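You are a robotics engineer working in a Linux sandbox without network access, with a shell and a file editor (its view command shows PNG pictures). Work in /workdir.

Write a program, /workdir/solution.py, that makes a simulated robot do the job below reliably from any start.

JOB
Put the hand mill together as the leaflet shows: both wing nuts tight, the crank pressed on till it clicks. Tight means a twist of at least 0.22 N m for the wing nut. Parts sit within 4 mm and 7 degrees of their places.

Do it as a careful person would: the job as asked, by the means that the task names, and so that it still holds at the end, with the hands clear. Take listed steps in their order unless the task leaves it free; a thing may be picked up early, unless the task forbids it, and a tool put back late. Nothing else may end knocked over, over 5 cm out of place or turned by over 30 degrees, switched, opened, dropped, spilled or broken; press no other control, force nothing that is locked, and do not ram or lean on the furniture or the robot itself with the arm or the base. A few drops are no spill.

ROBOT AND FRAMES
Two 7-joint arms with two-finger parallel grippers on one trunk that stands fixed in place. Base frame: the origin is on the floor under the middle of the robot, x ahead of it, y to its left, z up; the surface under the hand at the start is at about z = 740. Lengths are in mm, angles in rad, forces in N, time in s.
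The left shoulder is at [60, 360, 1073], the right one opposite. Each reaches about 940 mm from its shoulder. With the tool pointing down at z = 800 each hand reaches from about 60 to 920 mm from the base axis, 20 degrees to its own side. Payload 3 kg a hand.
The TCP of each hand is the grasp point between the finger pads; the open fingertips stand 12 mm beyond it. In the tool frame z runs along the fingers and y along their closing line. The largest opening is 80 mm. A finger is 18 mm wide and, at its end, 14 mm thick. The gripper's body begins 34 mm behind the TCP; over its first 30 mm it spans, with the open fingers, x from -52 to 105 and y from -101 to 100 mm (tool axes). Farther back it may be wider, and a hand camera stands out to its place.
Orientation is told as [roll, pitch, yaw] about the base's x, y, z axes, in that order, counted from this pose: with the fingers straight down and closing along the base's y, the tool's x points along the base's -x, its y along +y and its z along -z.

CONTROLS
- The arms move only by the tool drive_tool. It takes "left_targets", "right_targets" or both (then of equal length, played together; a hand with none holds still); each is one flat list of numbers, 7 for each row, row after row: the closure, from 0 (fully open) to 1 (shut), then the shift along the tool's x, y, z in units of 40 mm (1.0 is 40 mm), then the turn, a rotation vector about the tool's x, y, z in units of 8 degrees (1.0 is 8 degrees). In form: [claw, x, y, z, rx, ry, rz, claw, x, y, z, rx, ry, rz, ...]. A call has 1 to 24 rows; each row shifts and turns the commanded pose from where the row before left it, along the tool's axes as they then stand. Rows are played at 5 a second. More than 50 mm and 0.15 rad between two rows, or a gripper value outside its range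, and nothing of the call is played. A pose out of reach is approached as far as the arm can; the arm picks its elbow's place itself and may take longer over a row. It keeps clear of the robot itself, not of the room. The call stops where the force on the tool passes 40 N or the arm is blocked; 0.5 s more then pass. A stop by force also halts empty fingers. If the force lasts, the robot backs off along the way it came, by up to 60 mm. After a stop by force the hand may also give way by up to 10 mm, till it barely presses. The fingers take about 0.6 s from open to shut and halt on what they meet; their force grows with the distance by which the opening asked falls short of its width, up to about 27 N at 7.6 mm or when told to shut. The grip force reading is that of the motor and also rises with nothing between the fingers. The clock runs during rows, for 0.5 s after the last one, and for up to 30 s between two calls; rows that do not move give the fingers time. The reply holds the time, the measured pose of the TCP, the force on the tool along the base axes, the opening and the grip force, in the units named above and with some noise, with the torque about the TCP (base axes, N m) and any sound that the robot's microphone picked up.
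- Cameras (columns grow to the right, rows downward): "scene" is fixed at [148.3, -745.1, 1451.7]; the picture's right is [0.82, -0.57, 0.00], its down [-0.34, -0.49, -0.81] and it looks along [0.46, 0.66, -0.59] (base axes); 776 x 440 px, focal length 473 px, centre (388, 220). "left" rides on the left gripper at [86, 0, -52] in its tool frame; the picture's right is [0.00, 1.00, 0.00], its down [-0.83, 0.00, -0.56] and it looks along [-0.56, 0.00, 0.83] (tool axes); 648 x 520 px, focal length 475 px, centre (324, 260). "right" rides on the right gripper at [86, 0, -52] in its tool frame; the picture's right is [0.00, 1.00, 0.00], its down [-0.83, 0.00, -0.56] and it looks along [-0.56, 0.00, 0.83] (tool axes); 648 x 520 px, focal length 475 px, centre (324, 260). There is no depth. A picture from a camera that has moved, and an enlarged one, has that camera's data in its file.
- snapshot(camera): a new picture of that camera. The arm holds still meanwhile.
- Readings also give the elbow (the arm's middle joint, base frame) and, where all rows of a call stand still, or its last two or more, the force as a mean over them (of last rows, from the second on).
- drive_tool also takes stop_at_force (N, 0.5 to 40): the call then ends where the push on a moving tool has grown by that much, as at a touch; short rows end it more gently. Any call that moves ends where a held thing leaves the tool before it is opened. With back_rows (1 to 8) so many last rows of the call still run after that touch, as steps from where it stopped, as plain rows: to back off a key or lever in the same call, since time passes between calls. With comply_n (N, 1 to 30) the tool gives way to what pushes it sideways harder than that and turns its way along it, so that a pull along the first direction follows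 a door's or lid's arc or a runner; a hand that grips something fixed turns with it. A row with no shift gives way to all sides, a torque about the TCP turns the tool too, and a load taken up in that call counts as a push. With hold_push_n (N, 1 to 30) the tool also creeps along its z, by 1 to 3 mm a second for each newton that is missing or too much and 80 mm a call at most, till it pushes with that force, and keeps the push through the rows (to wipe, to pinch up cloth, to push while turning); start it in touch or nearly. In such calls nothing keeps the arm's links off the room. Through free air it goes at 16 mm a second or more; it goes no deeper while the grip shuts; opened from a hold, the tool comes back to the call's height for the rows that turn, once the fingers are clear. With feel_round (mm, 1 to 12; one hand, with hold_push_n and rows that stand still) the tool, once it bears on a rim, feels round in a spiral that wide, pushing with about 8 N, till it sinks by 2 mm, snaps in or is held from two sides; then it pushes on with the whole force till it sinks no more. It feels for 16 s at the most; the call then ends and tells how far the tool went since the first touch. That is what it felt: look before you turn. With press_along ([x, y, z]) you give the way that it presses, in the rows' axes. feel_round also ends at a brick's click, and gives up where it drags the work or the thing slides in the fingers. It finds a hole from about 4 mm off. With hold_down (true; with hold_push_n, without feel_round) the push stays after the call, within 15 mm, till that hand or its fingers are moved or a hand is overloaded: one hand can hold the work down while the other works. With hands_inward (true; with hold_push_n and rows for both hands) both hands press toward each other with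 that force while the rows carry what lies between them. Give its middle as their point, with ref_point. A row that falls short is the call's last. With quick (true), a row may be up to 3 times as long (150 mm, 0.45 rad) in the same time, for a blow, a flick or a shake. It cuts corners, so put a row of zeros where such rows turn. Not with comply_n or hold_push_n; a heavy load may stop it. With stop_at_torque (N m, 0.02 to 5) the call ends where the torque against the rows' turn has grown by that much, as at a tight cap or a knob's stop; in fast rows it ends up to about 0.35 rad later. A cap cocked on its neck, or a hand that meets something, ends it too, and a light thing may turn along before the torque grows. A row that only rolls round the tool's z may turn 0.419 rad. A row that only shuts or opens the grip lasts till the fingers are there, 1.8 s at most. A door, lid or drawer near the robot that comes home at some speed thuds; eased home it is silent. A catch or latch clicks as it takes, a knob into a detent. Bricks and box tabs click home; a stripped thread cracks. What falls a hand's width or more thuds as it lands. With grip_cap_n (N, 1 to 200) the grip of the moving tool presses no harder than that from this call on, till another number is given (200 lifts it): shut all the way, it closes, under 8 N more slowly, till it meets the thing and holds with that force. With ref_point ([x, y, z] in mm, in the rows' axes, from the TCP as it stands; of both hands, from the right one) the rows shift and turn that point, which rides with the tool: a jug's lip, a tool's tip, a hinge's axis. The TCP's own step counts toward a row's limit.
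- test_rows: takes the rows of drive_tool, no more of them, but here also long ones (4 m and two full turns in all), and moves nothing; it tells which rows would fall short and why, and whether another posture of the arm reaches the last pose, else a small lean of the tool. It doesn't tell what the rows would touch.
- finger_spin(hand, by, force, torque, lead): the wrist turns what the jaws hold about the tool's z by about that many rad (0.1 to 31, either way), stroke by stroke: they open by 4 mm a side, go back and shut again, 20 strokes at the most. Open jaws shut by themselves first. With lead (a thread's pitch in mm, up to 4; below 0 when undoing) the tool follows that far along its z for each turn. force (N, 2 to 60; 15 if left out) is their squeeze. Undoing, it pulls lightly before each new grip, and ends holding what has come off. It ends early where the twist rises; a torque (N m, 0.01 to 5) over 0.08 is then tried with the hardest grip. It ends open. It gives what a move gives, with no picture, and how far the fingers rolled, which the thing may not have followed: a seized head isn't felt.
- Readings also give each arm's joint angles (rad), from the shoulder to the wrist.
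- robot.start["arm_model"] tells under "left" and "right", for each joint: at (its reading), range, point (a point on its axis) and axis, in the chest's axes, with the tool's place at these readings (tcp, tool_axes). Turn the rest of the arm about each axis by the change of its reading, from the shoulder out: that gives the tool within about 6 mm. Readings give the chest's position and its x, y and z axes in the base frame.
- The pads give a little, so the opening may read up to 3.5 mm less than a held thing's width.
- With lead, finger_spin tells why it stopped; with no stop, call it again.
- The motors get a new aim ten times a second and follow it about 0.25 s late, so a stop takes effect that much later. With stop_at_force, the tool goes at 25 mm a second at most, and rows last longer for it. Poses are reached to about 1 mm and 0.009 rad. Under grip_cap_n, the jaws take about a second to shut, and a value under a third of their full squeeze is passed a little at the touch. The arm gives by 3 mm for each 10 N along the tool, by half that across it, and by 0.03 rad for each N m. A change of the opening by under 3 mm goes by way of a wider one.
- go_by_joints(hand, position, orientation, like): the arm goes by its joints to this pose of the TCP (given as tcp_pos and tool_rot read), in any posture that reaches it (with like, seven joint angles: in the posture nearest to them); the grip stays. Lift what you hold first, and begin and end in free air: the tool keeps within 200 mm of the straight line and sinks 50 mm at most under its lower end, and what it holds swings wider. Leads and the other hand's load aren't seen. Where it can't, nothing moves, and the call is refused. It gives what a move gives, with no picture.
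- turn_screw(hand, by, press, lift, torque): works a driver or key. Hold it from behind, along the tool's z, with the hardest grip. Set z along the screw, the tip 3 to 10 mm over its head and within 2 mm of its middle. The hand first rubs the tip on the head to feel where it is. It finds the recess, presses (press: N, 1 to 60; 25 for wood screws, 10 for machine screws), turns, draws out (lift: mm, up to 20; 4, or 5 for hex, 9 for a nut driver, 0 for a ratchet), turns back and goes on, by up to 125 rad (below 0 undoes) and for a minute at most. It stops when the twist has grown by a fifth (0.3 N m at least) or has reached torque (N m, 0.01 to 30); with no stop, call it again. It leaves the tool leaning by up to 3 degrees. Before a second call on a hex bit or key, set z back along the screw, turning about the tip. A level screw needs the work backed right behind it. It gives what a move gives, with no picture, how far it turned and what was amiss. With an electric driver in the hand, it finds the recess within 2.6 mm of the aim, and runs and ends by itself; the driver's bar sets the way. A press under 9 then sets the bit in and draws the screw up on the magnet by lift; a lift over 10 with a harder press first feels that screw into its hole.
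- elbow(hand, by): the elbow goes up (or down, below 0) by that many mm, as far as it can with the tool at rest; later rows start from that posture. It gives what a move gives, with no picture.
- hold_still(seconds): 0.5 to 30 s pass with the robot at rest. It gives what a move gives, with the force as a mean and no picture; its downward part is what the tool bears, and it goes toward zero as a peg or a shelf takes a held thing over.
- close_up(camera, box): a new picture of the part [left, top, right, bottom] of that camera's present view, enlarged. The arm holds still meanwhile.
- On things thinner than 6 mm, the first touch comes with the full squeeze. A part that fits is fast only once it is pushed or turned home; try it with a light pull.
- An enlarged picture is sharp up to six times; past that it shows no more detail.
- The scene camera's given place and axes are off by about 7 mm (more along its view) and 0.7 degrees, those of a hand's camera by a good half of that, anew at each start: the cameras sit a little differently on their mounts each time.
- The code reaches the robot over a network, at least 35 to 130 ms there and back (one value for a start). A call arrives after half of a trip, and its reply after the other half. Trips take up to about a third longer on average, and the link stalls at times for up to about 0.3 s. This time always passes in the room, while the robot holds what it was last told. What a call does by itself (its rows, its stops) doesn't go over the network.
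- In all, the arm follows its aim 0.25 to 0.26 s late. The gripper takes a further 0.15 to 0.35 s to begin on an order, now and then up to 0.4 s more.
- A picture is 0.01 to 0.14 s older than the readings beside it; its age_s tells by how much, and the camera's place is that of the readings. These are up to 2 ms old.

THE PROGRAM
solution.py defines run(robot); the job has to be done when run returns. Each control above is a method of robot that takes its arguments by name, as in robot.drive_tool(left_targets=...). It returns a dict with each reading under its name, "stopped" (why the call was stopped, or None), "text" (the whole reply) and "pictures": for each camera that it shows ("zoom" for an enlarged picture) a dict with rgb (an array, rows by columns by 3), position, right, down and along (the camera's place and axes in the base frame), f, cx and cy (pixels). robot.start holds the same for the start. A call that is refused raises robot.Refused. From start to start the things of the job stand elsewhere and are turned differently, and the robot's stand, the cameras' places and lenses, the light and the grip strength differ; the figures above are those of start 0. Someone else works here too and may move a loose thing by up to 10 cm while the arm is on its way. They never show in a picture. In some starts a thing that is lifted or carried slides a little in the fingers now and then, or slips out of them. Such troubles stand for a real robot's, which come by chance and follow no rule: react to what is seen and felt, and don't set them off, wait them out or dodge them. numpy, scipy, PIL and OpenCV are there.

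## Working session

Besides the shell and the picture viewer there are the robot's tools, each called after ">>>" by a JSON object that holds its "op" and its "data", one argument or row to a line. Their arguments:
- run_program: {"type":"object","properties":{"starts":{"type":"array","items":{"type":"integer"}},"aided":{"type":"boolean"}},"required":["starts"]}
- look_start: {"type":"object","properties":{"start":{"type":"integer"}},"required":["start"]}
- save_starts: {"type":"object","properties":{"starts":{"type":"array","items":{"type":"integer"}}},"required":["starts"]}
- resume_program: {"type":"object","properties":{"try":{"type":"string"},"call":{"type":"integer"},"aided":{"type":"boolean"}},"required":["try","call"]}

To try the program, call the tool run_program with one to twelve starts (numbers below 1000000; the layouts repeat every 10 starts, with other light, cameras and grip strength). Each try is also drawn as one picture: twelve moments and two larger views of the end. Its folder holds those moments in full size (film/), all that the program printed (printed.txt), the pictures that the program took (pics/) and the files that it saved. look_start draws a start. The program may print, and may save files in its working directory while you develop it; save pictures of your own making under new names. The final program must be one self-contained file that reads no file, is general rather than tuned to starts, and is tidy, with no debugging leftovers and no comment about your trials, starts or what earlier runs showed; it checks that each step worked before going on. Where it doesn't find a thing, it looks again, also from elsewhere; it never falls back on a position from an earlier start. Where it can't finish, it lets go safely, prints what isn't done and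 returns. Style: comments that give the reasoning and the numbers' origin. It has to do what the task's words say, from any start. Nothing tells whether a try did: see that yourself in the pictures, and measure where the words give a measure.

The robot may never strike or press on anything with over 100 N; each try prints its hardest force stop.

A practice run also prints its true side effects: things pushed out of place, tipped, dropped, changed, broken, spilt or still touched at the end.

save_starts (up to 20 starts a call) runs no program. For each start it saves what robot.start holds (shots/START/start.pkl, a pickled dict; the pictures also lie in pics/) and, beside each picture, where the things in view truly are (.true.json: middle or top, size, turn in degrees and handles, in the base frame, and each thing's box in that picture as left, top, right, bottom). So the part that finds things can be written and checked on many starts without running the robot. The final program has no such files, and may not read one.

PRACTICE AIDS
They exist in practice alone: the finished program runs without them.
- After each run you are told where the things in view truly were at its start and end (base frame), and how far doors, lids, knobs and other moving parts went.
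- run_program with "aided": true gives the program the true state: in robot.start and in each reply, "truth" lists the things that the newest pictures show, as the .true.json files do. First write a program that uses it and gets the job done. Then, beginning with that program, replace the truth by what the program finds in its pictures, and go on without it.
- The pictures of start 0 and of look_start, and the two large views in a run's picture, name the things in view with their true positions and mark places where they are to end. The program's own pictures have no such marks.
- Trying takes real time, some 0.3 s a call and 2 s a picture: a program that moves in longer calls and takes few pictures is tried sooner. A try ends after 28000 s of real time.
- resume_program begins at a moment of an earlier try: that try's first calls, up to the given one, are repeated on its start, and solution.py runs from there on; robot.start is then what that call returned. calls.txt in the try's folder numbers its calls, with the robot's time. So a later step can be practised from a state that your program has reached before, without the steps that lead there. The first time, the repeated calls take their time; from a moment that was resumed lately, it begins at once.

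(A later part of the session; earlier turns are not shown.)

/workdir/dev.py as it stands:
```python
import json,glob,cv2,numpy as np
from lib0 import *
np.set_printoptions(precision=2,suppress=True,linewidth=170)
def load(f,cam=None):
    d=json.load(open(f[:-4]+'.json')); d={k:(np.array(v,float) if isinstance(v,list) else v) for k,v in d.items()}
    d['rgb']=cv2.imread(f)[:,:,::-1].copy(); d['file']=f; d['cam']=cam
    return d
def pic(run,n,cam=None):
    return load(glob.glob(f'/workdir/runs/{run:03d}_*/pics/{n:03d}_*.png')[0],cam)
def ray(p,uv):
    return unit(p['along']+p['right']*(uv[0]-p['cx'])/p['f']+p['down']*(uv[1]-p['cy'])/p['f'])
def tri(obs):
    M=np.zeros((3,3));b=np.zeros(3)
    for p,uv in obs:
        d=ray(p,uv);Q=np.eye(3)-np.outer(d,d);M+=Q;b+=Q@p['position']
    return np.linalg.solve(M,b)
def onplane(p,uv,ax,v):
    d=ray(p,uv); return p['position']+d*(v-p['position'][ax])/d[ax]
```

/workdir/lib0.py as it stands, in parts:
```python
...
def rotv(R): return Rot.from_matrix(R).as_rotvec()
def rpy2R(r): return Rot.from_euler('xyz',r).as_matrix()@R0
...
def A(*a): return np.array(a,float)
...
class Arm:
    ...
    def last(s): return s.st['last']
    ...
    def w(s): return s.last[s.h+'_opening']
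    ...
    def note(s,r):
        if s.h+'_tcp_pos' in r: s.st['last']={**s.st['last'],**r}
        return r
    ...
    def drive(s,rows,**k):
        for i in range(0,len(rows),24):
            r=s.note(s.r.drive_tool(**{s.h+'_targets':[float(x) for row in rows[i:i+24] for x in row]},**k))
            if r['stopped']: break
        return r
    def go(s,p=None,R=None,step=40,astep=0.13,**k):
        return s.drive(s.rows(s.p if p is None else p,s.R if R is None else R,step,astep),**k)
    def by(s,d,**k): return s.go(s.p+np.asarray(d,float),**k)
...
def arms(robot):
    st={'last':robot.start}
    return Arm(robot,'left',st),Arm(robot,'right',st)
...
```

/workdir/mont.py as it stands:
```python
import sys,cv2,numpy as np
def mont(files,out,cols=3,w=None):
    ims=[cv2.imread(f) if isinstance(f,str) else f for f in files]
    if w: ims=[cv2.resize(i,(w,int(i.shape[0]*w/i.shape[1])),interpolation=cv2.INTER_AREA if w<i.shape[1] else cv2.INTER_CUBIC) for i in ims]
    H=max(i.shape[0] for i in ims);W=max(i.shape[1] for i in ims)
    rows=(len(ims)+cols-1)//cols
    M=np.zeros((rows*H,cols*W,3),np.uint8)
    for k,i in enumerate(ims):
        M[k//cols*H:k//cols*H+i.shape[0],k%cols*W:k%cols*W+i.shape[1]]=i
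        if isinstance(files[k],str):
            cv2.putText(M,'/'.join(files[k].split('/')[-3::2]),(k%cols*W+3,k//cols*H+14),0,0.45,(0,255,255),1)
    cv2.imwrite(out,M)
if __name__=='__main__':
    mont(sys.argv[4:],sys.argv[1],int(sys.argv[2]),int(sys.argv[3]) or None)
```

```bash
cd /workdir; mkdir -p src; cat > src/10_geom.py <<'E'
import cv2
import numpy as np
from scipy.spatial.transform import Rotation

# ----------------------------------------------------------------------------
# Geometry.  Millimetres and radians; a pose is a 4 x 4 matrix.
# ----------------------------------------------------------------------------
X, Y, Z = np.eye(3)
FINGERS_DOWN = np.diag([-1.0, 1.0, -1.0])  # the tool's axes at roll, pitch, yaw 0


def vec(*numbers):
    return np.array(numbers, float)


def norm(v):
    return float(np.linalg.norm(v))


def unit(v):
    v = np.asarray(v, float)
    return v / np.maximum(np.linalg.norm(v, axis=-1, keepdims=True), 1e-12)


def turn(rotvec):
    return Rotation.from_rotvec(np.array(rotvec, float)).as_matrix()


def turn_vector(matrix):
    return Rotation.from_matrix(matrix).as_rotvec()


def pose(place=(0, 0, 0), axes=np.eye(3)):
    T = np.eye(4)
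    T[:3, :3], T[:3, 3] = axes, place
    return T


def inverse(T):
    return pose(-T[:3, :3].T @ T[:3, 3], T[:3, :3].T)


def apply(T, points):
    return np.asarray(points, float) @ T[:3, :3].T + T[:3, 3]


def shifted(T, by):
    return pose(T[:3, 3] + by, T[:3, :3])


def nudge(six):
    """The pose that shifts by six[:3] and turns by six[3:]."""
    return pose(six[:3], turn(six[3:]))


def axes_from(z, x):
    """Right-handed axes with this z and with x as near to the given one as can be."""
    z = unit(z)
    x = unit(np.asarray(x, float) - z * np.dot(x, z))
    return np.column_stack([x, np.cross(z, x), z])


def wrap(angle, period=2 * np.pi):
    return (angle + period / 2) % period - period / 2

E
cat > src/20_shape.py <<'E'

# ----------------------------------------------------------------------------
# Shapes: turned solids and boxes, with the edges that they show to a camera.
# ----------------------------------------------------------------------------
class Shape:
    LIFT = 0.25  # edge points are tested for sight this far off their own surface

    def __init__(self):
        self.cones, self.rings, self.boxes, self.lines = [], [], [], []

    def turned(self, origin, axis, profile, edges=True):
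        """Adds a solid of revolution; profile: (radius, height), anticlockwise round the material."""
        origin, axis, profile = vec(*origin), vec(*axis), np.array(profile, float)
        frame = axes_from(axis, X if abs(axis[0]) < 0.9 else Y)
        steps = np.diff(profile, axis=0)
        normals = unit(np.column_stack([steps[:, 1], -steps[:, 0]]))
        for a, b, normal in zip(profile, profile[1:], normals):
            self.cones.append((origin, frame, a, b, normal, edges))
        closed = np.allclose(profile[0], profile[-1])
        for i in range(0 if closed else 1, len(normals)):
            # A bend of under 30 degrees shows no crease.
            if edges and profile[i, 0] > 0 and normals[i - 1] @ normals[i] < 0.87:
                self.rings.append((origin, frame, profile[i], unit(normals[i - 1] + normals[i])))
        return self

    def rod(self, origin, axis, radius, start, end, bore=0.0, edges=True):
        profile = [(bore, start), (radius, start), (radius, end), (bore, end)]
        return self.turned(origin, axis, profile + profile[:1] if bore else profile, edges)

    def box(self, low, high, edges=True, place=np.eye(4)):
        low, high = np.minimum(low, high), np.maximum(low, high)
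        T, half = place @ pose((low + high) / 2), (high - low) / 2
        self.boxes.append((inverse(T), half))
        for along in range(3 if edges else 0):
            for signs in ((1, 1), (1, -1), (-1, 1), (-1, -1)):
                out = np.insert(vec(*signs), along, 0)
                ends = [apply(T, (out + s * np.eye(3)[along]) * half) for s in (-1, 1)]
                self.lines.append((*ends, T[:3, :3] @ unit(out)))
        return self

    def outline(self, eye, spacing):
        """Points on the creases and on the outlines seen from eye: place, tangent, outward way."""
        parts, lines = [], list(self.lines)
        for origin, frame, (r, h), out in self.rings:
            count = max(12, int(2 * np.pi * r / spacing))
            angle = (np.arange(count) + 0.5) * 2 * np.pi / count
            radial = np.outer(np.cos(angle), frame[:, 0]) + np.outer(np.sin(angle), frame[:, 1])
            parts.append((origin + r * radial + h * frame[:, 2], np.cross(frame[:, 2], radial),
                          out[0] * radial + out[1] * frame[:, 2]))
        for origin, frame, a, b, normal, edges in self.cones:
            if not edges or normal[0] < 0.3:
                continue
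            e = (eye - origin) @ frame
            grazing = (a[0] - normal[1] * (e[2] - a[1]) / normal[0]) / max(np.hypot(*e[:2]), 1e-6)
            for side in (-1, 1) if abs(grazing) < 1 else ():
                angle = np.arctan2(e[1], e[0]) + side * np.arccos(grazing)
                radial = frame @ vec(np.cos(angle), np.sin(angle), 0)
                lines.append((*(origin + r * radial + h * frame[:, 2] for r, h in (a, b)),
                              normal[0] * radial + normal[1] * frame[:, 2]))
        for a, b, out in lines:
            count = int(norm(b - a) / spacing)
            if count:
                share = (np.arange(count)[:, None] + 0.5) / count
                parts.append((a + share * (b - a), np.tile(unit(b - a), (count, 1)),
                              np.tile(out, (count, 1))))
        return [np.vstack(column) for column in zip(*parts)]

    def hides(self, points, eye):
        """Which of the points have some of this shape between them and the eye."""
        hidden = np.zeros(len(points), bool)
        rays = eye - points
        with np.errstate(all="ignore"):
            for origin, frame, a, b, _, _ in self.cones:
                p, d = (points - origin) @ frame, rays @ frame
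                if abs(a[1] - b[1]) < 1e-6:
                    t = (a[1] - p[:, 2]) / d[:, 2]
                    r = np.hypot(p[:, 0] + t * d[:, 0], p[:, 1] + t * d[:, 1])
                    hidden |= (t > 0) & (t < 1) & ((r - a[0]) * (r - b[0]) <= 0)
                    continue
                slope = (b[0] - a[0]) / (b[1] - a[1])
                r, dr = a[0] + slope * (p[:, 2] - a[1]), slope * d[:, 2]
                qa = d[:, 0] ** 2 + d[:, 1] ** 2 - dr ** 2
                qb = p[:, 0] * d[:, 0] + p[:, 1] * d[:, 1] - r * dr
                root = np.sqrt(qb ** 2 - qa * (p[:, 0] ** 2 + p[:, 1] ** 2 - r ** 2))
                for t in ((-qb - root) / qa, (-qb + root) / qa):
                    h = p[:, 2] + t * d[:, 2]
                    hidden |= (t > 0) & (t < 1) & ((h - a[1]) * (h - b[1]) <= 0)
            for T, half in self.boxes:
                p, d = apply(T, points), rays @ T[:3, :3].T
                t0, t1 = (-half - p) / d, (half - p) / d
                enter, leave = np.minimum(t0, t1).max(1), np.maximum(t0, t1).min(1)
                hidden |= (enter < leave) & (leave > 0) & (enter < 1)
        return hidden

E
cat > fitdev.py <<'E'
# development fitter: free dimensions, numeric Jacobian
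import json,glob,sys
for f in ('10_geom','20_shape'): exec(open(f'/workdir/src/{f}.py').read())
from dev import load,pic,tri,onplane,ray
from mont import mont
def campose(p): 
    M=np.c_[p['right'],p['down'],p['along']]; u,_,vt=np.linalg.svd(M); return pose(p['position'],u@vt)
def project(p,C,P,fs=0,k1=0):
    q=apply(inverse(C),P); n=q[:,:2]/q[:,2:]
    n=n*(1+fs+k1*(n**2).sum(1,keepdims=True))
    return n*p['f']+vec(p['cx'],p['cy'])-0.5,q[:,2]
def prep(p):
    if 'log' not in p: p['log']=cv2.GaussianBlur(np.log(p['rgb'].astype(np.float32)+20),(0,0),0.8)
    return p['log']
def peaks(p,uv,n,W,K=4):
    im=prep(p); o=np.arange(-W-2,W+3,dtype=np.float32); t=np.c_[-n[:,1],n[:,0]]
    acc=0
    for s in (-3,-1.5,0,1.5,3):
        c=uv+s*t
        acc=acc+cv2.remap(im,(c[:,:1]+n[:,:1]*o).astype(np.float32),(c[:,1:]+n[:,1:]*o).astype(np.float32),cv2.INTER_LINEAR,borderMode=cv2.BORDER_REPLICATE)
    acc/=5
    d=(acc[:,2:]-acc[:,:-2])/2
    m=d.mean(2,keepdims=True)
    g=np.sqrt(m[...,0]**2+4*((d-m)**2).sum(2))
    a,b,c=g[:,:-2],g[:,1:-1],g[:,2:]
    s=np.where((b>a)&(b>=c),b,0); sub=0.5*(a-c)/np.minimum(a-2*b+c,-1e-9)
    idx=np.argsort(-s,1)[:,:K]
    return np.take_along_axis(o[2:-2]+np.clip(sub,-.5,.5),idx,1),np.take_along_axis(s,idx,1)
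class Dev:
    """scene(par,pic)->[(shape,T,fit?)]"""
    def __init__(s,pics,scene,par,spacing=2.): s.pics=pics;s.scene=scene;s.par=dict(par);s.sp=spacing
    def cam(s,p,par):
        h=p['cam'][0]; g=lambda k:par.get(h+k,0)
        return campose(p)@nudge(vec(g('tx'),g('ty'),g('tz'),g('rx')/1000,g('ry')/1000,g('rz')/1000)),g('f')/1000,g('k')/1000
    def pts(s,p,par):
        C,fs,k=s.cam(p,par); out=[]
        for sh,T,use in s.scene(par,p):
            if use:
                P,t,o=sh.outline(apply(inverse(T),C[:3,3]),s.sp); out.append((apply(T,P),t@T[:3,:3].T,o@T[:3,:3].T))
        return [np.vstack(c) for c in zip(*out)]
    def vis(s,p,par):
        C,fs,k=s.cam(p,par); P,t,o=s.pts(p,par)
        uv,z=project(p,C,P,fs,k); t2=project(p,C,P+t*0.01,fs,k)[0]-uv
        H,W=p['rgb'].shape[:2]
        ok=(uv[:,0]>4)&(uv[:,0]<W-5)&(uv[:,1]>4)&(uv[:,1]<H-5)&(z>10)
        for sh,T,use in s.scene(par,p):
            Ti=inverse(T); ok&=~sh.hides(apply(Ti,P+0.25*o),apply(Ti,C[:3,3]))
        t2=unit(t2); return P,t,uv,z,np.c_[t2[:,1],-t2[:,0]],ok
    def fit(s,free,sigs=(2,1.2,.7,.4,.3,.2),prior={},quiet=False):
        for sig in sigs:
            Js=[];Ds=[];Ss=[];ids=[]
            for ip,p in enumerate(s.pics):
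                P,t,uv,z,n,ok=s.vis(p,s.par); mm=z[ok]/p['f']
                if ok.sum()<3: continue
                d,st=peaks(p,uv[ok],n[ok],int(np.ceil(3*sig/mm.mean()))+1)
                J=[]
                for k in free:
                    for e in (1e-4,-1e-4):
                        q=dict(s.par);q[k]=q.get(k,0)+e
                        P2=s.pts(p,q)[0]
                        if len(P2)==len(P): break
                    C,fs,k1=s.cam(p,q)
                    J.append(((project(p,C,P2,fs,k1)[0]-uv)*n).sum(1)[ok]/e*mm if len(P2)==len(P) else 0*mm)
                Js.append(np.array(J).T);Ds.append(d*mm[:,None]);Ss.append(st);ids.append(np.full(ok.sum(),ip))
            J=np.vstack(Js);K=min(d.shape[1] for d in Ds);D=np.vstack([d[:,:K] for d in Ds]);S=np.vstack([d[:,:K] for d in Ss]);ids=np.concatenate(ids)
            S=S**2/(S**2+0.03**2)
            x=np.zeros(len(free))
            for it in range(10):
                r=D-(J@x)[:,None]; w=S*np.exp(-r**2/2/sig**2); w=w/(w.sum(1,keepdims=True)+0.15)
                W=w.sum(1); H=J.T@(J*W[:,None])+1e-2*np.eye(len(free)); x=np.linalg.solve(H,J.T@(w*D).sum(1))
            for k,v in zip(free,x): s.par[k]=s.par.get(k,0)+v
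            rms=np.sqrt((w*r**2).sum()/w.sum())
            if not quiet: print('sig',sig,'n',len(W),'inl %.2f rms %.3f'%(W.mean(),rms))
        sd=np.sqrt(np.diag(np.linalg.inv(H)))*rms*3
        print(' '.join(f'{k}={s.par[k]:.2f}({e:.2f})' for k,e in zip(free,sd)))
        if not quiet: print('per view',[round(W[ids==i].mean(),2) for i in np.unique(ids)])
    def draw(s,p,k=1):
        P,t,uv,z,n,ok=s.vis(p,s.par); im=cv2.resize(p['rgb'][:,:,::-1],None,fx=k,fy=k,interpolation=cv2.INTER_CUBIC)
        for u,v in uv[ok]: cv2.circle(im,(int(((u+.5)*k-.5)*16),int(((v+.5)*k-.5)*16)),12,(0,255,0),-1,cv2.LINE_AA,4)
        return im
CAMS=[h+k for h in 'lr' for k in ('tx','ty','tz','rx','ry','rz')]
E
cat > f1.py <<'E'
from fitdev import *
pics=[pic(5,n,'right') for n in (4,9,13,18,22,27,31)]+[pic(5,n,'left') for n in (37,42,46,51,55,60)]
par=dict(x=649.3,y=-130.2,z=877.3,yaw=0,fr=46,ft=8,bore=19.3,br=25.5,bl=92,nr=15,nl=110,nb=8,ny=48,nz=50,no=22.5,ni=17,sx=60.5,sr=3,sl=61,lx=72,lz=11,l0=0,l1=8,px=45,py0=6,py1=84,pz=129)
def scene(q,p):
    s=Shape(); O=(0,0,0)
    s.turned(O,Y,[(q['nb'],-q['nl']),(q['nr'],-q['nl']),(q['nr'],-q['bl']),(q['br'],-q['bl']),(q['br'],-q['ft']),(q['fr'],-q['ft']),(q['fr'],0),(q['bore'],0),(q['bore'],-85),(q['nb'],-85),(q['nb'],-q['nl'])])
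    s.rod((0,-q['ny'],0),Z,q['no'],5,q['nz'],bore=q['ni'])
    for g in (-1,1):
        s.rod((g*q['sx'],0,0),Y,q['sr'],-2,q['sl'])
        s.box(vec(g*40,-q['l0']-.3,-q['lz']),vec(g*q['lx'],-q['l1'],q['lz']),edges=False)
    s.box(vec(-q['px'],q['py0'],-q['pz']),vec(q['px'],-q['py1'],-137),edges=False)
    s.rod((0,-40,0),Z,18,-130,-20,edges=False)
    return [(s,pose(vec(q['x'],q['y'],q['z']),turn(Z*q['yaw']/1000)),True)]
D=Dev(pics,scene,par)
D.fit(['x','y','z']+CAMS,sigs=(3,2,1.5,1))
dims=[k for k in par if k not in('px','py0','py1','pz','lx','lz','l0','l1')]
D.fit(dims+CAMS,sigs=(1,.7,.5,.3,.2,.2))
mont([D.draw(pics[i]) for i in (1,5,7,10,11,12)],'v/a.png',3)
D.fit(dims+CAMS+['lf','rf','lk','rk'],sigs=(.3,.2,.2))
E
time python3 f1.py
```

```text
sig 3 n 7678 inl 0.89 rms 2.370
sig 2 n 7633 inl 0.88 rms 1.537
sig 1.5 n 7625 inl 0.86 rms 1.167
sig 1 n 7616 inl 0.83 rms 0.849
x=649.99(0.08) y=-129.27(0.08) z=880.54(0.25) ltx=-1.43(0.60) lty=0.25(0.54) ltz=5.22(0.42) lrx=-5.20(1.84) lry=4.52(2.01) lrz=9.29(1.46) rtx=-2.81(0.53) rty=0.05(0.62) rtz=-2.54(0.40) rrx=-9.75(1.96) rry=0.93(1.70) rrz=2.15(1.45)
per view [np.float64(0.82), np.float64(0.83), np.float64(0.82), np.float64(0.83), np.float64(0.83), np.float64(0.83), np.float64(0.82), np.float64(0.8), np.float64(0.83), np.float64(0.83), np.float64(0.84), np.float64(0.83), np.float64(0.83)]
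sig 1 n 7611 inl 0.84 rms 0.715
sig 0.7 n 7489 inl 0.81 rms 0.518
sig 0.5 n 7516 inl 0.81 rms 0.303
sig 0.3 n 7333 inl 0.77 rms 0.221
sig 0.2 n 7329 inl 0.70 rms 0.180
sig 0.2 n 7339 inl 0.70 rms 0.179
x=649.97(0.03) y=-129.94(0.03) z=880.07(0.06) yaw=11.50(0.83) fr=45.70(0.05) ft=5.95(0.04) bore=18.95(0.05) br=25.88(0.03) bl=91.19(0.09) nr=14.82(0.05) nl=109.56(0.11) nb=7.48(0.17) ny=47.84(0.05) nz=51.67(0.06) no=22.90(0.03) ni=17.29(0.03) sx=59.79(0.06) sr=2.84(0.02) sl=58.46(0.12) ltx=-2.24(0.17) lty=-1.11(0.15) ltz=5.59(0.26) lrx=-9.76(0.51) lry=7.65(0.60) lrz=-0.16(0.71) rtx=-4.76(0.18) rty=2.78(0.16) rtz=-1.41(0.31) rrx=-1.25(0.53) rry=7.21(0.60) rrz=-7.54(0.76)
per view [np.float64(0.69), np.float64(0.75), np.float64(0.72), np.float64(0.73), np.float64(0.69), np.float64(0.68), np.float64(0.48), np.float64(0.74), np.float64(0.7), np.float64(0.75), np.float64(0.75), np.float64(0.65), np.float64(0.8)]
sig 0.3 n 7337 inl 0.77 rms 0.220
sig 0.2 n 7331 inl 0.70 rms 0.179
sig 0.2 n 7340 inl 0.70 rms 0.178
x=649.98(0.03) y=-129.92(0.03) z=880.08(0.06) yaw=10.85(0.84) fr=45.70(0.05) ft=5.95(0.04) bore=18.95(0.05) br=25.87(0.04) bl=91.19(0.10) nr=14.84(0.05) nl=109.50(0.12) nb=7.55(0.17) ny=47.86(0.05) nz=51.65(0.07) no=22.90(0.03) ni=17.30(0.03) sx=59.75(0.06) sr=2.84(0.02) sl=58.44(0.12) ltx=-2.21(0.18) lty=-1.09(0.15) ltz=6.23(0.71) lrx=-9.75(0.52) lry=7.54(0.63) lrz=0.30(0.71) rtx=-4.81(0.19) rty=2.74(0.16) rtz=-3.85(0.86) rrx=-1.37(0.53) rry=7.31(0.60) rrz=-7.15(0.77) lf=-2.48(2.55) rf=8.31(2.66) lk=3.83(3.61) rk=-1.58(4.85)
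per view [np.float64(0.69), np.float64(0.75), np.float64(0.72), np.float64(0.73), np.float64(0.7), np.float64(0.67), np.float64(0.48), np.float64(0.74), np.float64(0.71), np.float64(0.76), np.float64(0.75), np.float64(0.65), np.float64(0.8)]
real	0m9.482s
user	0m10.437s
sys	0m0.116s
```

View /workdir/v/a.png

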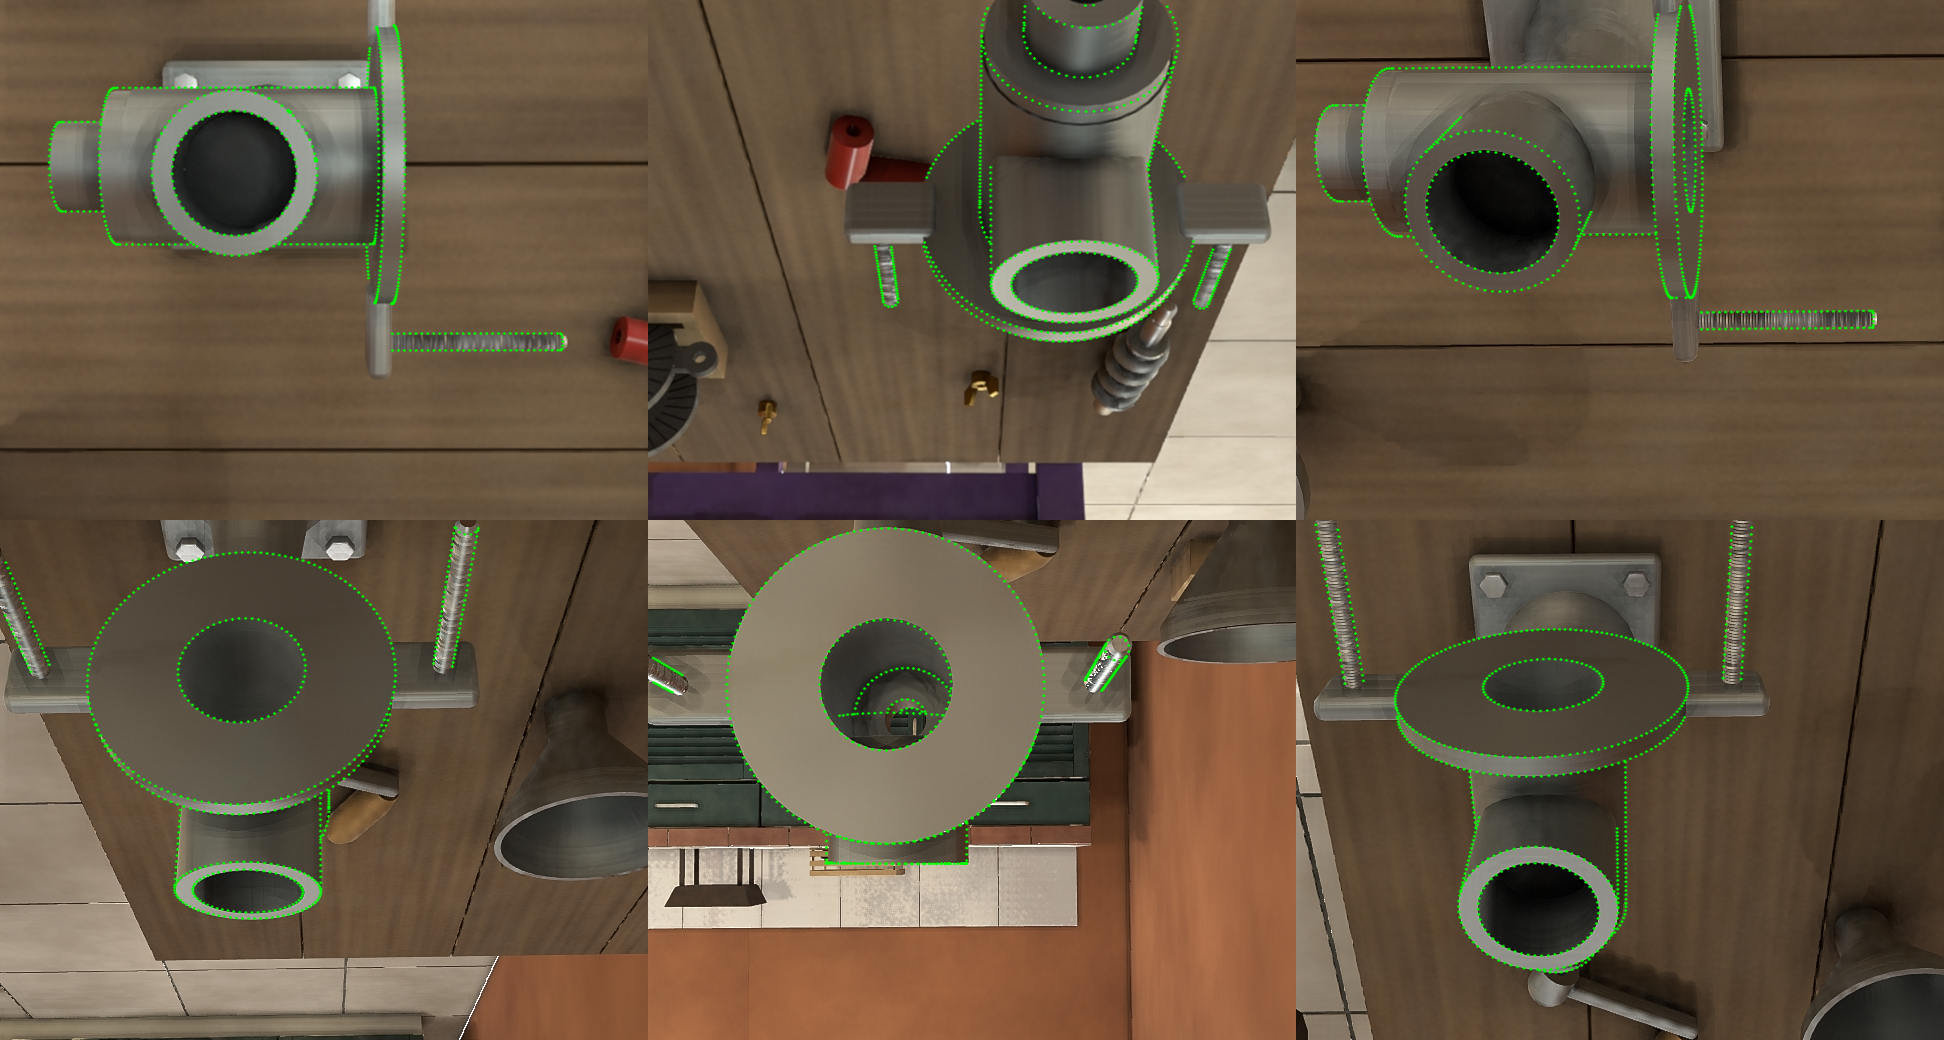

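```bash
cd /workdir; cat >> f1.py <<'E'
print('----- per view shifts')
class Dev2(Dev):
    def cam(s,p,par):
        C,f,k=Dev.cam(s,p,par); i=p['i']; return C@nudge(vec(par.get(f'u{i}',0),par.get(f'v{i}',0),0,0,0,0)),f,k
for i,p in enumerate(pics): p['i']=i
q={k:v for k,v in D.par.items() if k not in('lf','rf','lk','rk')}
D=Dev2(pics,scene,q)
uv=[f'{a}{i}' for i in range(len(pics)) for a in 'uv']
D.fit(uv+['ltz','rtz'],sigs=(.7,.5,.3,.2,.15))
D.fit(uv+['ltz','rtz','lrz','rrz']+[d for d in dims if d not in ('x','y','z','fr')],sigs=(.3,.2,.15,.1))
E
time python3 f1.py | sed -n '/-----/,$p' | sed 's/np.float64//g'
```

```text
----- per view shifts
sig 0.7 n 7354 inl 0.85 rms 0.378
sig 0.5 n 7343 inl 0.83 rms 0.263
sig 0.3 n 7343 inl 0.79 rms 0.168
sig 0.2 n 7342 inl 0.75 rms 0.135
sig 0.15 n 7342 inl 0.71 rms 0.118
u0=-0.11(0.02) v0=0.22(0.03) u1=0.05(0.02) v1=-0.06(0.03) u2=-0.11(0.02) v2=-0.15(0.03) u3=-0.09(0.03) v3=0.01(0.03) u4=0.20(0.03) v4=-0.01(0.03) u5=0.14(0.02) v5=0.13(0.03) u6=0.49(0.03) v6=-0.36(0.02) u7=0.03(0.02) v7=0.23(0.03) u8=0.24(0.02) v8=0.12(0.02) u9=-0.02(0.02) v9=-0.22(0.02) u10=-0.13(0.02) v10=-0.18(0.03) u11=-0.25(0.03) v11=0.20(0.03) u12=0.00(0.02) v12=0.01(0.02) ltz=5.61(0.06) rtz=-1.15(0.06)
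per view [(0.71), (0.69), (0.72), (0.72), (0.64), (0.67), (0.63), (0.76), (0.74), (0.78), (0.77), (0.68), (0.79)]
sig 0.3 n 7343 inl 0.79 rms 0.166
sig 0.2 n 7354 inl 0.76 rms 0.130
sig 0.15 n 7356 inl 0.72 rms 0.114
sig 0.1 n 7371 inl 0.64 rms 0.088
u0=-0.24(0.02) v0=0.26(0.03) u1=-0.07(0.03) v1=-0.04(0.03) u2=-0.24(0.02) v2=-0.10(0.02) u3=-0.20(0.03) v3=-0.06(0.02) u4=0.19(0.02) v4=-0.11(0.03) u5=0.13(0.02) v5=0.06(0.03) u6=0.57(0.02) v6=-0.46(0.02) u7=-0.02(0.02) v7=0.35(0.03) u8=0.17(0.02) v8=0.19(0.02) u9=-0.03(0.02) v9=-0.12(0.02) u10=-0.15(0.02) v10=-0.09(0.02) u11=-0.30(0.03) v11=0.28(0.02) u12=0.04(0.02) v12=0.07(0.02) ltz=5.25(0.08) rtz=-1.58(0.10) lrz=1.80(0.33) rrz=-5.87(0.36) yaw=10.00(0.33) ft=6.10(0.02) bore=18.98(0.02) br=25.90(0.01) bl=91.36(0.04) nr=14.91(0.03) nl=109.75(0.05) nb=7.31(0.10) ny=47.96(0.02) nz=51.72(0.02) no=22.92(0.01) ni=17.31(0.01) sx=59.84(0.02) sr=2.82(0.01) sl=58.42(0.06)
per view [(0.65), (0.59), (0.67), (0.66), (0.52), (0.54), (0.53), (0.7), (0.7), (0.75), (0.73), (0.57), (0.76)]
real	0m17.808s
user	0m19.847s
sys	0m0.092s
```

```bash
cd /workdir; sed -i '/----- per view/,$d' f1.py; cat > f2.py <<'E'
exec(open('f1.py').read().split("D=Dev(")[0])
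par.update(x=650,y=-130,z=880,ft=6,bore=19,bl=91.4,nl=109.8,nz=51.8,no=23,ni=17.3,sx=60,sl=58.5,br=26,ltx=-2.24,lty=-1.11,ltz=5.59,lrx=-9.76,lry=7.65,lrz=-0.16,rtx=-4.76,rty=2.78,rtz=-1.41,rrx=-1.25,rry=7.21,rrz=-7.54)
D=Dev(pics,scene,par)
D.fit(['x','y','z']+CAMS,sigs=(1,.7,.5,.3,.2,.2))
D.fit(['x','y','z','yaw']+CAMS,sigs=(.3,.2,.2))
D.pics=pics+[load('runs/005_start0/pics/000_right.png','right'),pic(2,3,'right')]
D.fit(['x','y','z','yaw']+CAMS,sigs=(1,.5,.3,.2,.2))
# plank direction
for n,cam in ((9,'right'),(4,'right'),(37,'left'),(60,'left')):
    p=pic(5,n,cam);C=D.cam(p,D.par)[0]
    g=cv2.cvtColor(p['rgb'],cv2.COLOR_RGB2GRAY)
    ls=cv2.createLineSegmentDetector().detect(g)[0][:,0]
    for l in ls:
        if np.hypot(*(l[:2]-l[2:]))>150:
            Q=[]
            for uv in (l[:2],l[2:]):
                d=C[:3,:3]@vec((uv[0]+.5-p['cx'])/p['f'],(uv[1]+.5-p['cy'])/p['f'],1);Q.append(C[:3,3]+d*(740-C[2,3])/d[2])
            print(n,Q[0],Q[1],'%.1f'%(1000*(Q[1][0]-Q[0][0])/(Q[1][1]-Q[0][1])))
E
python3 f2.py| sed 's/np.float64//g'
```

```text
sig 1 n 7384 inl 0.86 rms 0.611
sig 0.7 n 7398 inl 0.84 rms 0.426
sig 0.5 n 7395 inl 0.81 rms 0.327
sig 0.3 n 7395 inl 0.75 rms 0.247
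sig 0.2 n 7397 inl 0.66 rms 0.193
sig 0.2 n 7398 inl 0.66 rms 0.193
x=650.17(0.02) y=-129.67(0.02) z=879.91(0.07) ltx=-0.89(0.15) lty=-0.99(0.15) ltz=4.65(0.11) lrx=-9.47(0.52) lry=3.13(0.50) lrz=10.16(0.39) rtx=-3.13(0.14) rty=2.80(0.16) rtz=-2.38(0.11) rrx=-0.91(0.51) rry=1.56(0.44) rrz=1.64(0.40)
per view [(0.66), (0.76), (0.72), (0.7), (0.69), (0.65), (0.45), (0.5), (0.71), (0.74), (0.73), (0.57), (0.77)]
sig 0.3 n 7399 inl 0.76 rms 0.234
sig 0.2 n 7397 inl 0.68 rms 0.184
sig 0.2 n 7398 inl 0.68 rms 0.184
x=649.94(0.03) y=-129.96(0.02) z=880.01(0.06) yaw=11.34(0.82) ltx=-2.24(0.17) lty=-0.66(0.14) ltz=4.67(0.10) lrx=-8.39(0.48) lry=7.76(0.59) lrz=-0.27(0.72) rtx=-5.06(0.18) rty=2.66(0.15) rtz=-2.51(0.10) rrx=-1.75(0.49) rry=7.86(0.60) rrz=-7.25(0.76)
per view [(0.66), (0.73), (0.72), (0.72), (0.67), (0.67), (0.42), (0.72), (0.68), (0.76), (0.74), (0.62), (0.77)]
sig 1 n 8597 inl 0.86 rms 0.595
sig 0.5 n 8593 inl 0.81 rms 0.321
sig 0.3 n 8593 inl 0.75 rms 0.243
sig 0.2 n 8592 inl 0.66 rms 0.191
sig 0.2 n 8593 inl 0.66 rms 0.191
x=650.14(0.02) y=-129.71(0.02) z=879.91(0.06) yaw=3.78(0.63) ltx=-1.28(0.17) lty=-1.03(0.15) ltz=4.64(0.11) lrx=-9.45(0.51) lry=4.63(0.57) lrz=6.75(0.63) rtx=-3.28(0.11) rty=2.76(0.12) rtz=-2.18(0.10) rrx=-1.24(0.37) rry=2.02(0.33) rrz=-1.28(0.60)
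per view [(0.66), (0.76), (0.72), (0.71), (0.71), (0.66), (0.44), (0.53), (0.68), (0.74), (0.73), (0.58), (0.77), (0.58), (0.73)]
9 [ 610.5  -123.19  740.  ] [ 682.75 -122.03  740.  ] 62423.5
9 [ 604.86 -129.15  740.  ] [ 605.46 -225.52  740.  ] -6.2
9 [654.69   5.41 740.  ] [ 655.37 -110.42  740.  ] -5.9
9 [ 797.74 -313.19  740.  ] [796.43  12.11 740.  ] -4.0
9 [ 653.02 -110.45  740.  ] [652.54   5.31 740.  ] -4.2
9 [798.7   12.22 740.  ] [ 799.72 -313.26  740.  ] -3.1
4 [ 672.39 -126.37  740.  ] [ 775.91 -123.17  740.  ] 32342.5
4 [935.59 -74.47 740.  ] [ 920.31 -274.13  740.  ] 76.5
4 [ 764.32 -112.35  740.  ] [ 666.63 -117.2   740.  ] 20172.9
4 [ 797.87 -314.99  740.  ] [ 797.31 -231.41  740.  ] -6.7
4 [ 796.6  -112.76  740.  ] [795.99   8.95 740.  ] -5.0
4 [955.66  36.1  740.  ] [948.22 -59.84 740.  ] 77.6
4 [947.84 -64.91 740.  ] [ 932.18 -266.87  740.  ] 77.5
4 [798.18   9.32 740.  ] [ 799.01 -112.66  740.  ] -6.8
4 [ 930.03 -268.07  740.  ] [953.54  35.7  740.  ] 77.4
4 [ 799.74 -229.73  740.  ] [ 800.13 -315.37  740.  ] -4.5
37 [ 652.92 -314.    740.  ] [ 652.59 -230.61  740.  ] -4.0
37 [ 796.09 -142.38  740.  ] [795.78 -22.09 740.  ] -2.6
37 [ 796.72 -343.55  740.  ] [ 796.15 -157.33  740.  ] -3.1
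37 [ 797.91 -157.42  740.  ] [ 798.71 -343.96  740.  ] -4.3
37 [ 654.55 -230.31  740.  ] [ 654.62 -314.35  740.  ] -0.8
37 [653.65 -30.72 740.  ] [ 653.91 -126.95  740.  ] -2.7
37 [ 652.37 -126.9   740.  ] [651.92 -30.83 740.  ] -4.7
37 [797.81 -21.97 740.  ] [ 798.1  -143.08  740.  ] -2.4
37 [ 659.91 -159.73  740.  ] [ 659.4  -268.44  740.  ] 4.7
60 [ 798.02 -430.72  740.  ] [ 796.77 -114.29  740.  ] -4.0
60 [ 798.66 -114.24  740.  ] [ 799.75 -355.65  740.  ] -4.5
60 [ 691.68 -130.48  740.  ] [ 606.52 -130.36  740.  ] -678903.9
60 [ 607.31 -134.86  740.  ] [ 691.14 -134.41  740.  ] 186625.4
```

```bash
cd /workdir; cat > f3.py <<'E'
from fitdev import *
CAL=dict(ltx=-1.1,lty=-1.0,ltz=4.64,lrx=-9.45,lry=4.0,lrz=8.5,rtx=-3.2,rty=2.76,rtz=-2.2,rrx=-1.2,rry=1.8,rrz=0)
def fix(p):
    D=Dev([],None,CAL);C=D.cam(p,CAL)[0]; q=dict(p);q.update(position=C[:3,3],right=C[:3,0],down=C[:3,1],along=C[:3,2]);return q
if __name__=='__main__':
    a=fix(pic(4,23,'left'))
    pts=[(51,214),(112,222),(208,235),(222,237),(478,273),(491,275),(603,291),(72,198),(67,236),(122,203),(117,246),(202,214),(197,256),(218,191),(208,283),(510,255),(503,300),(586,268),(580,316),(488,217),(470,331)]
    Q=np.array([onplane(a,uv,2,758) for uv in pts]); d=unit(Q[6]-Q[0]); n=np.cross(Z,d); m=(Q[0]+Q[6])/2; print(m,np.degrees(np.arctan2(d[1],d[0])))
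    for uv,q in zip(pts,Q): print(uv,vec((q-Q[0])@d,(q-Q[0])@n))
    print('crank'); a=fix(pic(4,12,'right'))
    pts=[(527,94),(597,127),(551,213),(483,181),(472,160),(503,191),(521,201),(347,458),(364,468),(358,415),(335,468),(108,362),(130,305),(105,350),(165,308),(300,375),(280,458)]
    Q=np.array([onplane(a,uv,2,752.5) for uv in pts]); R=turn(Z*np.radians(153))
    for uv,q in zip(pts,Q): print(uv,(q-vec(660,-440,752))@R)
    print('nut'); a=fix(pic(4,27,'left'))
    for uv,z in [((338,252),750),((240,252),750),((436,252),750),((294,252),750),((383,252),750),((135,120),762),((168,82),762),((232,143),762),((205,175),762),((540,402),762),((510,437),762),((300,195),750),((275,222),750)]:
        print(uv,(onplane(a,uv,2,z)-vec(671,304,740))@turn(Z*np.radians(-131)))
    print('hopper'); a=fix(pic(4,19,'right'))
    for uv,z in [((123,372),825),((587,355),825),((138,372),825),((571,355),825),((265,140),745),((385,135),745),((265,178),765),((388,168),765)]:
        print(uv,(onplane(a,uv,2,z)-vec(820,-364,740)))
    print('block'); a=fix(pic(4,20,'right'))
    for uv,z in [((5,237),760),((268,236),760),((294,433),760),((40,433),760),((79,338),760),((217,343),760)]:
        print(uv,(onplane(a,uv,2,z)))
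E
python3 f3.py
```

```text
[565.08 243.61 758.  ] 81.6025762792682
(51, 214) [0. 0.]
(112, 222) [18.53  0.15]
(208, 235) [47.78  0.27]
(222, 237) [52.06  0.26]
(478, 273) [130.59   0.17]
(491, 275) [134.6    0.11]
(603, 291) [169.19  -0.  ]
(72, 198) [5.69 5.66]
(67, 236) [ 5.59 -5.93]
(122, 203) [20.8   6.26]
(117, 246) [20.93 -6.84]
(202, 214) [45.15  6.31]
(197, 256) [45.31 -6.5 ]
(218, 191) [49.03 13.85]
(208, 283) [ 49.69 -14.18]
(510, 255) [139.41   6.93]
(503, 300) [139.37  -6.93]
(586, 268) [162.95   6.22]
(580, 316) [163.43  -8.53]
(488, 217) [131.05  17.41]
(470, 331) [130.81 -17.72]
crank
(527, 94) [ 58.96 -24.2    0.5 ]
(597, 127) [ 59.8  -44.32   0.5 ]
(551, 213) [ 35.05 -45.67   0.5 ]
(483, 181) [ 34.43 -25.6    0.5 ]
(472, 160) [ 37.95 -20.32   0.5 ]
(503, 191) [ 34.48 -31.54   0.5 ]
(521, 201) [ 34.28 -37.06   0.5 ]
(347, 458) [-52.6  -31.63   0.5 ]
(364, 468) [-53.22 -37.38   0.5 ]
(358, 415) [-39.34 -28.12   0.5 ]
(335, 468) [-56.96 -30.08   0.5 ]
(108, 362) [-56.3   40.27   0.5 ]
(130, 305) [-38.33  41.7    0.5 ]
(105, 350) [-53.41  42.43   0.5 ]
(165, 308) [-34.83  32.96   0.5 ]
(300, 375) [-35.85  -8.26   0.5 ]
(280, 458) [-61.21 -14.8    0.5 ]
nut
(338, 252) [-0.08 -0.11 10.  ]
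(240, 252) [ 5.56  4.7  10.  ]
(436, 252) [-5.73 -4.93 10.  ]
(294, 252) [ 2.45  2.05 10.  ]
(383, 252) [-2.68 -2.33 10.  ]
(135, 120) [17.37  1.59 22.  ]
(168, 82) [17.33 -1.98 22.  ]
(232, 143) [11.09 -1.63 22.  ]
(205, 175) [11.08  1.34 22.  ]
(540, 402) [-17.59  -1.82  22.  ]
(510, 437) [-17.59   1.48  22.  ]
(300, 195) [ 4.91 -1.53 10.  ]
(275, 222) [ 5.02  1.25 10.  ]
hopper
(123, 372) [ -1.23 -53.06  85.  ]
(587, 355) [-6.71 54.5  85.  ]
(138, 372) [ -1.22 -49.56  85.  ]
(571, 355) [-6.72 50.79 85.  ]
(265, 140) [ -5.98 -16.29   5.  ]
(385, 135) [-7.72 16.96  5.  ]
(265, 178) [ -9.22 -17.33  25.  ]
(388, 168) [-12.62  15.04  25.  ]
block
(5, 237) [ 807.07 -540.17  760.  ]
(268, 236) [ 806.87 -474.65  760.  ]
(294, 433) [ 876.77 -475.04  760.  ]
(40, 433) [ 876.59 -544.79  760.  ]
(79, 338) [ 841.23 -527.8   760.  ]
(217, 343) [ 843.09 -491.94  760.  ]
```

```bash
cd /workdir; cat > e1.py <<'E'
def run(robot):
    np.set_printoptions(precision=2,suppress=True,linewidth=170)
    L,Rr=arms(robot)
    def err(t,P,R): print(t,L.last['time_s'],L.p-P,rotv(L.R@R.T)*1000,L.F,L.T)
    for P,R in ((A(650,0,950),rpy2R([0,-0.7,0])),(A(600,50,900),frame([0,-1,0],[0,0,1]))):
        L.go(P,R); err('go',P,R)
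        L.drive([[0]*7]*2); err('still',P,R)
        L.note(robot.hold_still(seconds=1)); err('hold',P,R)
        for i in range(4):
            L.go(P,R); err('corr',P,R)
        for d in (A(.3,0,0),A(-.3,0,0),A(0,0,.3),A(0,0,-.3),A(0,1,0),A(0,-1,0)):
            for i in range(3):
                L.by(d); err(str(d),P,R)
        L.by(A(0,30,0),step=3); err('slow',P,R)
        L.by(A(0,-30,0),step=3,stop_at_force=5); err('slow',P,R)
    print(L.last['text'])
E
cat lib0.py e1.py > solution.py
```

```text
(no output)
```

>>> {"op": "run_program", "data": {
  "starts": [0],
  "aided": true
}}

```text
start 0: the program ran to its end; ended at 56 s after 54 calls; force stops 0; side effects: none; picture: runs/006_start0/film.png
truly, at the start (base frame, mm): mill auger middle [566.0, 243.0, 758.0], turned -13.0 degrees; eared grinding plate middle [910.0, 178.0, 787.0], turned 0.0 degrees; hubbed grinding plate middle [910.0, 253.0, 786.0], turned 121.0 degrees; mill bridge middle [684.0, 26.0, 750.0], turned 73.0 degrees; mill hopper middle [820.0, -364.0, 782.0], turned 80.0 degrees; wing nut middle [842.0, 361.0, 751.0], turned -107.0 degrees; wing nut middle [671.0, 304.0, 751.0], turned -131.0 degrees; mill crank middle [660.0, -440.0, 752.0], turned 153.0 degrees
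truly, at the end (base frame, mm): mill auger middle [566.0, 243.0, 758.0], turned -13.0 degrees; eared grinding plate middle [910.0, 178.0, 787.0], turned 0.0 degrees; hubbed grinding plate middle [910.0, 253.0, 786.0], turned 121.0 degrees; mill bridge middle [684.0, 26.0, 750.0], turned 73.0 degrees; mill hopper middle [820.0, -364.0, 782.0], turned 80.0 degrees; wing nut middle [842.0, 361.0, 751.0], turned -107.0 degrees; wing nut middle [671.0, 304.0, 751.0], turned -131.0 degrees; mill crank middle [660.0, -440.0, 752.0], turned 153.0 degrees; leaflet middle [1027.0, -74.0, 873.0], turned -95.0 degrees
2] [ 0.01 -0.04 -0.03]
[0.3 0.  0. ] 38.6 [-0.3 -0.5  1.2] [ 6.25 -2.66  0.2 ] [ 0.4 -0.4  0.3] [ 0.01 -0.02  0.01]
[0.3 0.  0. ] 39.3 [-0.3 -0.4  1.1] [ 6.29 -2.57  0.2 ] [-0.1 -1.  -0.6] [0.   0.02 0.03]
[-0.3  0.   0. ] 40.1 [-0.3 -0.4  1.1] [ 6.3  -2.55  0.2 ] [ 0.2 -0.1 -0.3] [-0.01 -0.02  0.01]
[-0.3  0.   0. ] 40.9 [-1.1  0.1  0.1] [ 6.32 -2.49 -0.8 ] [0.3 0.  0.1] [0.03 0.   0.02]
[-0.3  0.   0. ] 41.6 [-1.1  0.   0.1] [ 6.29 -2.58 -1.8 ] [ 0.  -1.  -0.4] [ 0.02 -0.02  0.  ]
[0.  0.  0.3] 42.4 [-1.1  0.   0.1] [ 6.3  -2.55  0.2 ] [ 0.  -0.3  0.8] [-0.02  0.01  0.02]
[0.  0.  0.3] 43.2 [-0.8  0.9  1.1] [ 6.26 -2.65  0.2 ] [ 0.2  0.9 -0.7] [-0.01  0.05  0.  ]
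[0.  0.  0.3] 43.9 [-0.7  0.9  1. ] [ 6.3  -2.56  0.2 ] [-0.5  0.6  0.1] [-0.02 -0.04  0.06]
[ 0.   0.  -0.3] 44.7 [-0.7  0.9  1. ] [ 6.3  -2.56 -0.8 ] [-0.4  0.7  0.7] [-0.02  0.02  0.01]
[ 0.   0.  -0.3] 45.5 [ 0.1  0.2 -0.1] [ 6.25 -2.66 -1.8 ] [-0.2 -0.4 -0.2] [0.01 0.01 0.01]
[ 0.   0.  -0.3] 46.2 [-1.3 -0.1  0. ] [ 5.34 -2.26  0.2 ] [0.2 0.  0. ] [-0.02 -0.02  0.02]
[0. 1. 0.] 47.0 [-0.5  0.6  0. ] [ 6.29 -2.57  0.2 ] [-0.3  0.  -0.3] [-0.01  0.   -0.04]
[0. 1. 0.] 47.7 [-0.4  0.8 -0.1] [ 6.3  -2.55  0.2 ] [ 0.1  0.5 -0.1] [-0.03 -0.01 -0.01]
[0. 1. 0.] 48.5 [-0.9  2.7  0.1] [ 6.29 -2.56 -1.8 ] [-0.2  0.1  0. ] [0.02 0.01 0.01]
[ 0. -1.  0.] 49.2 [-0.2  2.2  0.1] [ 7.21 -2.97  0.2 ] [-0.5 -0.1 -0.1] [0.02 0.   0.04]
[ 0. -1.  0.] 50.0 [-1.3  1.2 -0.1] [ 6.31 -2.53  0.2 ] [ 0.9 -0.4  0.2] [0.02 0.02 0.  ]
[ 0. -1.  0.] 50.8 [-0.9 -0.5  0.1] [ 5.4  -2.11 -0.8 ] [ 0.2 -0.5 -0.1] [-0.02  0.01  0.  ]
slow 53.3 [-0.5 29.6 -0.5] [ 6.33 -2.46 -1.8 ] [ 0.7 -0.4 -0.7] [-0.01 -0.01  0.04]
slow 55.9 [-2.1 -0.1  0. ] [ 7.26 -2.85  0.2 ] [-1.2  0.2 -0.7] [-0.01  0.01 -0.03]
time_s: 55.9
left_tcp_pos: [597.9, 49.9, 900.0]
left_tool_rot: [-0.374, 1.563, 1.197]
left_force: [-1.2, 0.2, -0.7]
left_torque: [-0.01, 0.01, -0.03]
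left_opening: 79.9
left_grasp_force: 0.1
left_joint angles: [-0.864, 1.344, 1.222, 2.075, 0.78, 0.565, 0.74]
left_elbow: [324.0, 548.1, 1118.0]
right_tcp_pos: [533.3, -192.2, 1167.0]
right_tool_rot: [0.0, 0.0, 0.0]
right_force: [0.4, 0.2, 0.0]
right_torque: [-0.02, 0.02, 0.02]
right_opening: 80.4
right_grasp_force: 0.1
right_joint angles: [0.216, -0.188, 0.115, 2.033, 0.023, 1.297, 0.323]
right_elbow: [80.3, -344.5, 1399.0]
left joints allow a turn about the tool's z of: [4.887, -1.571]
chest position: [-0.0, -0.0, 1073.1]
chest axes: [[1.0, 0.0, 0.0], [0.0, 1.0, 0.0], [0.0, 0.0, 1.0]]
```

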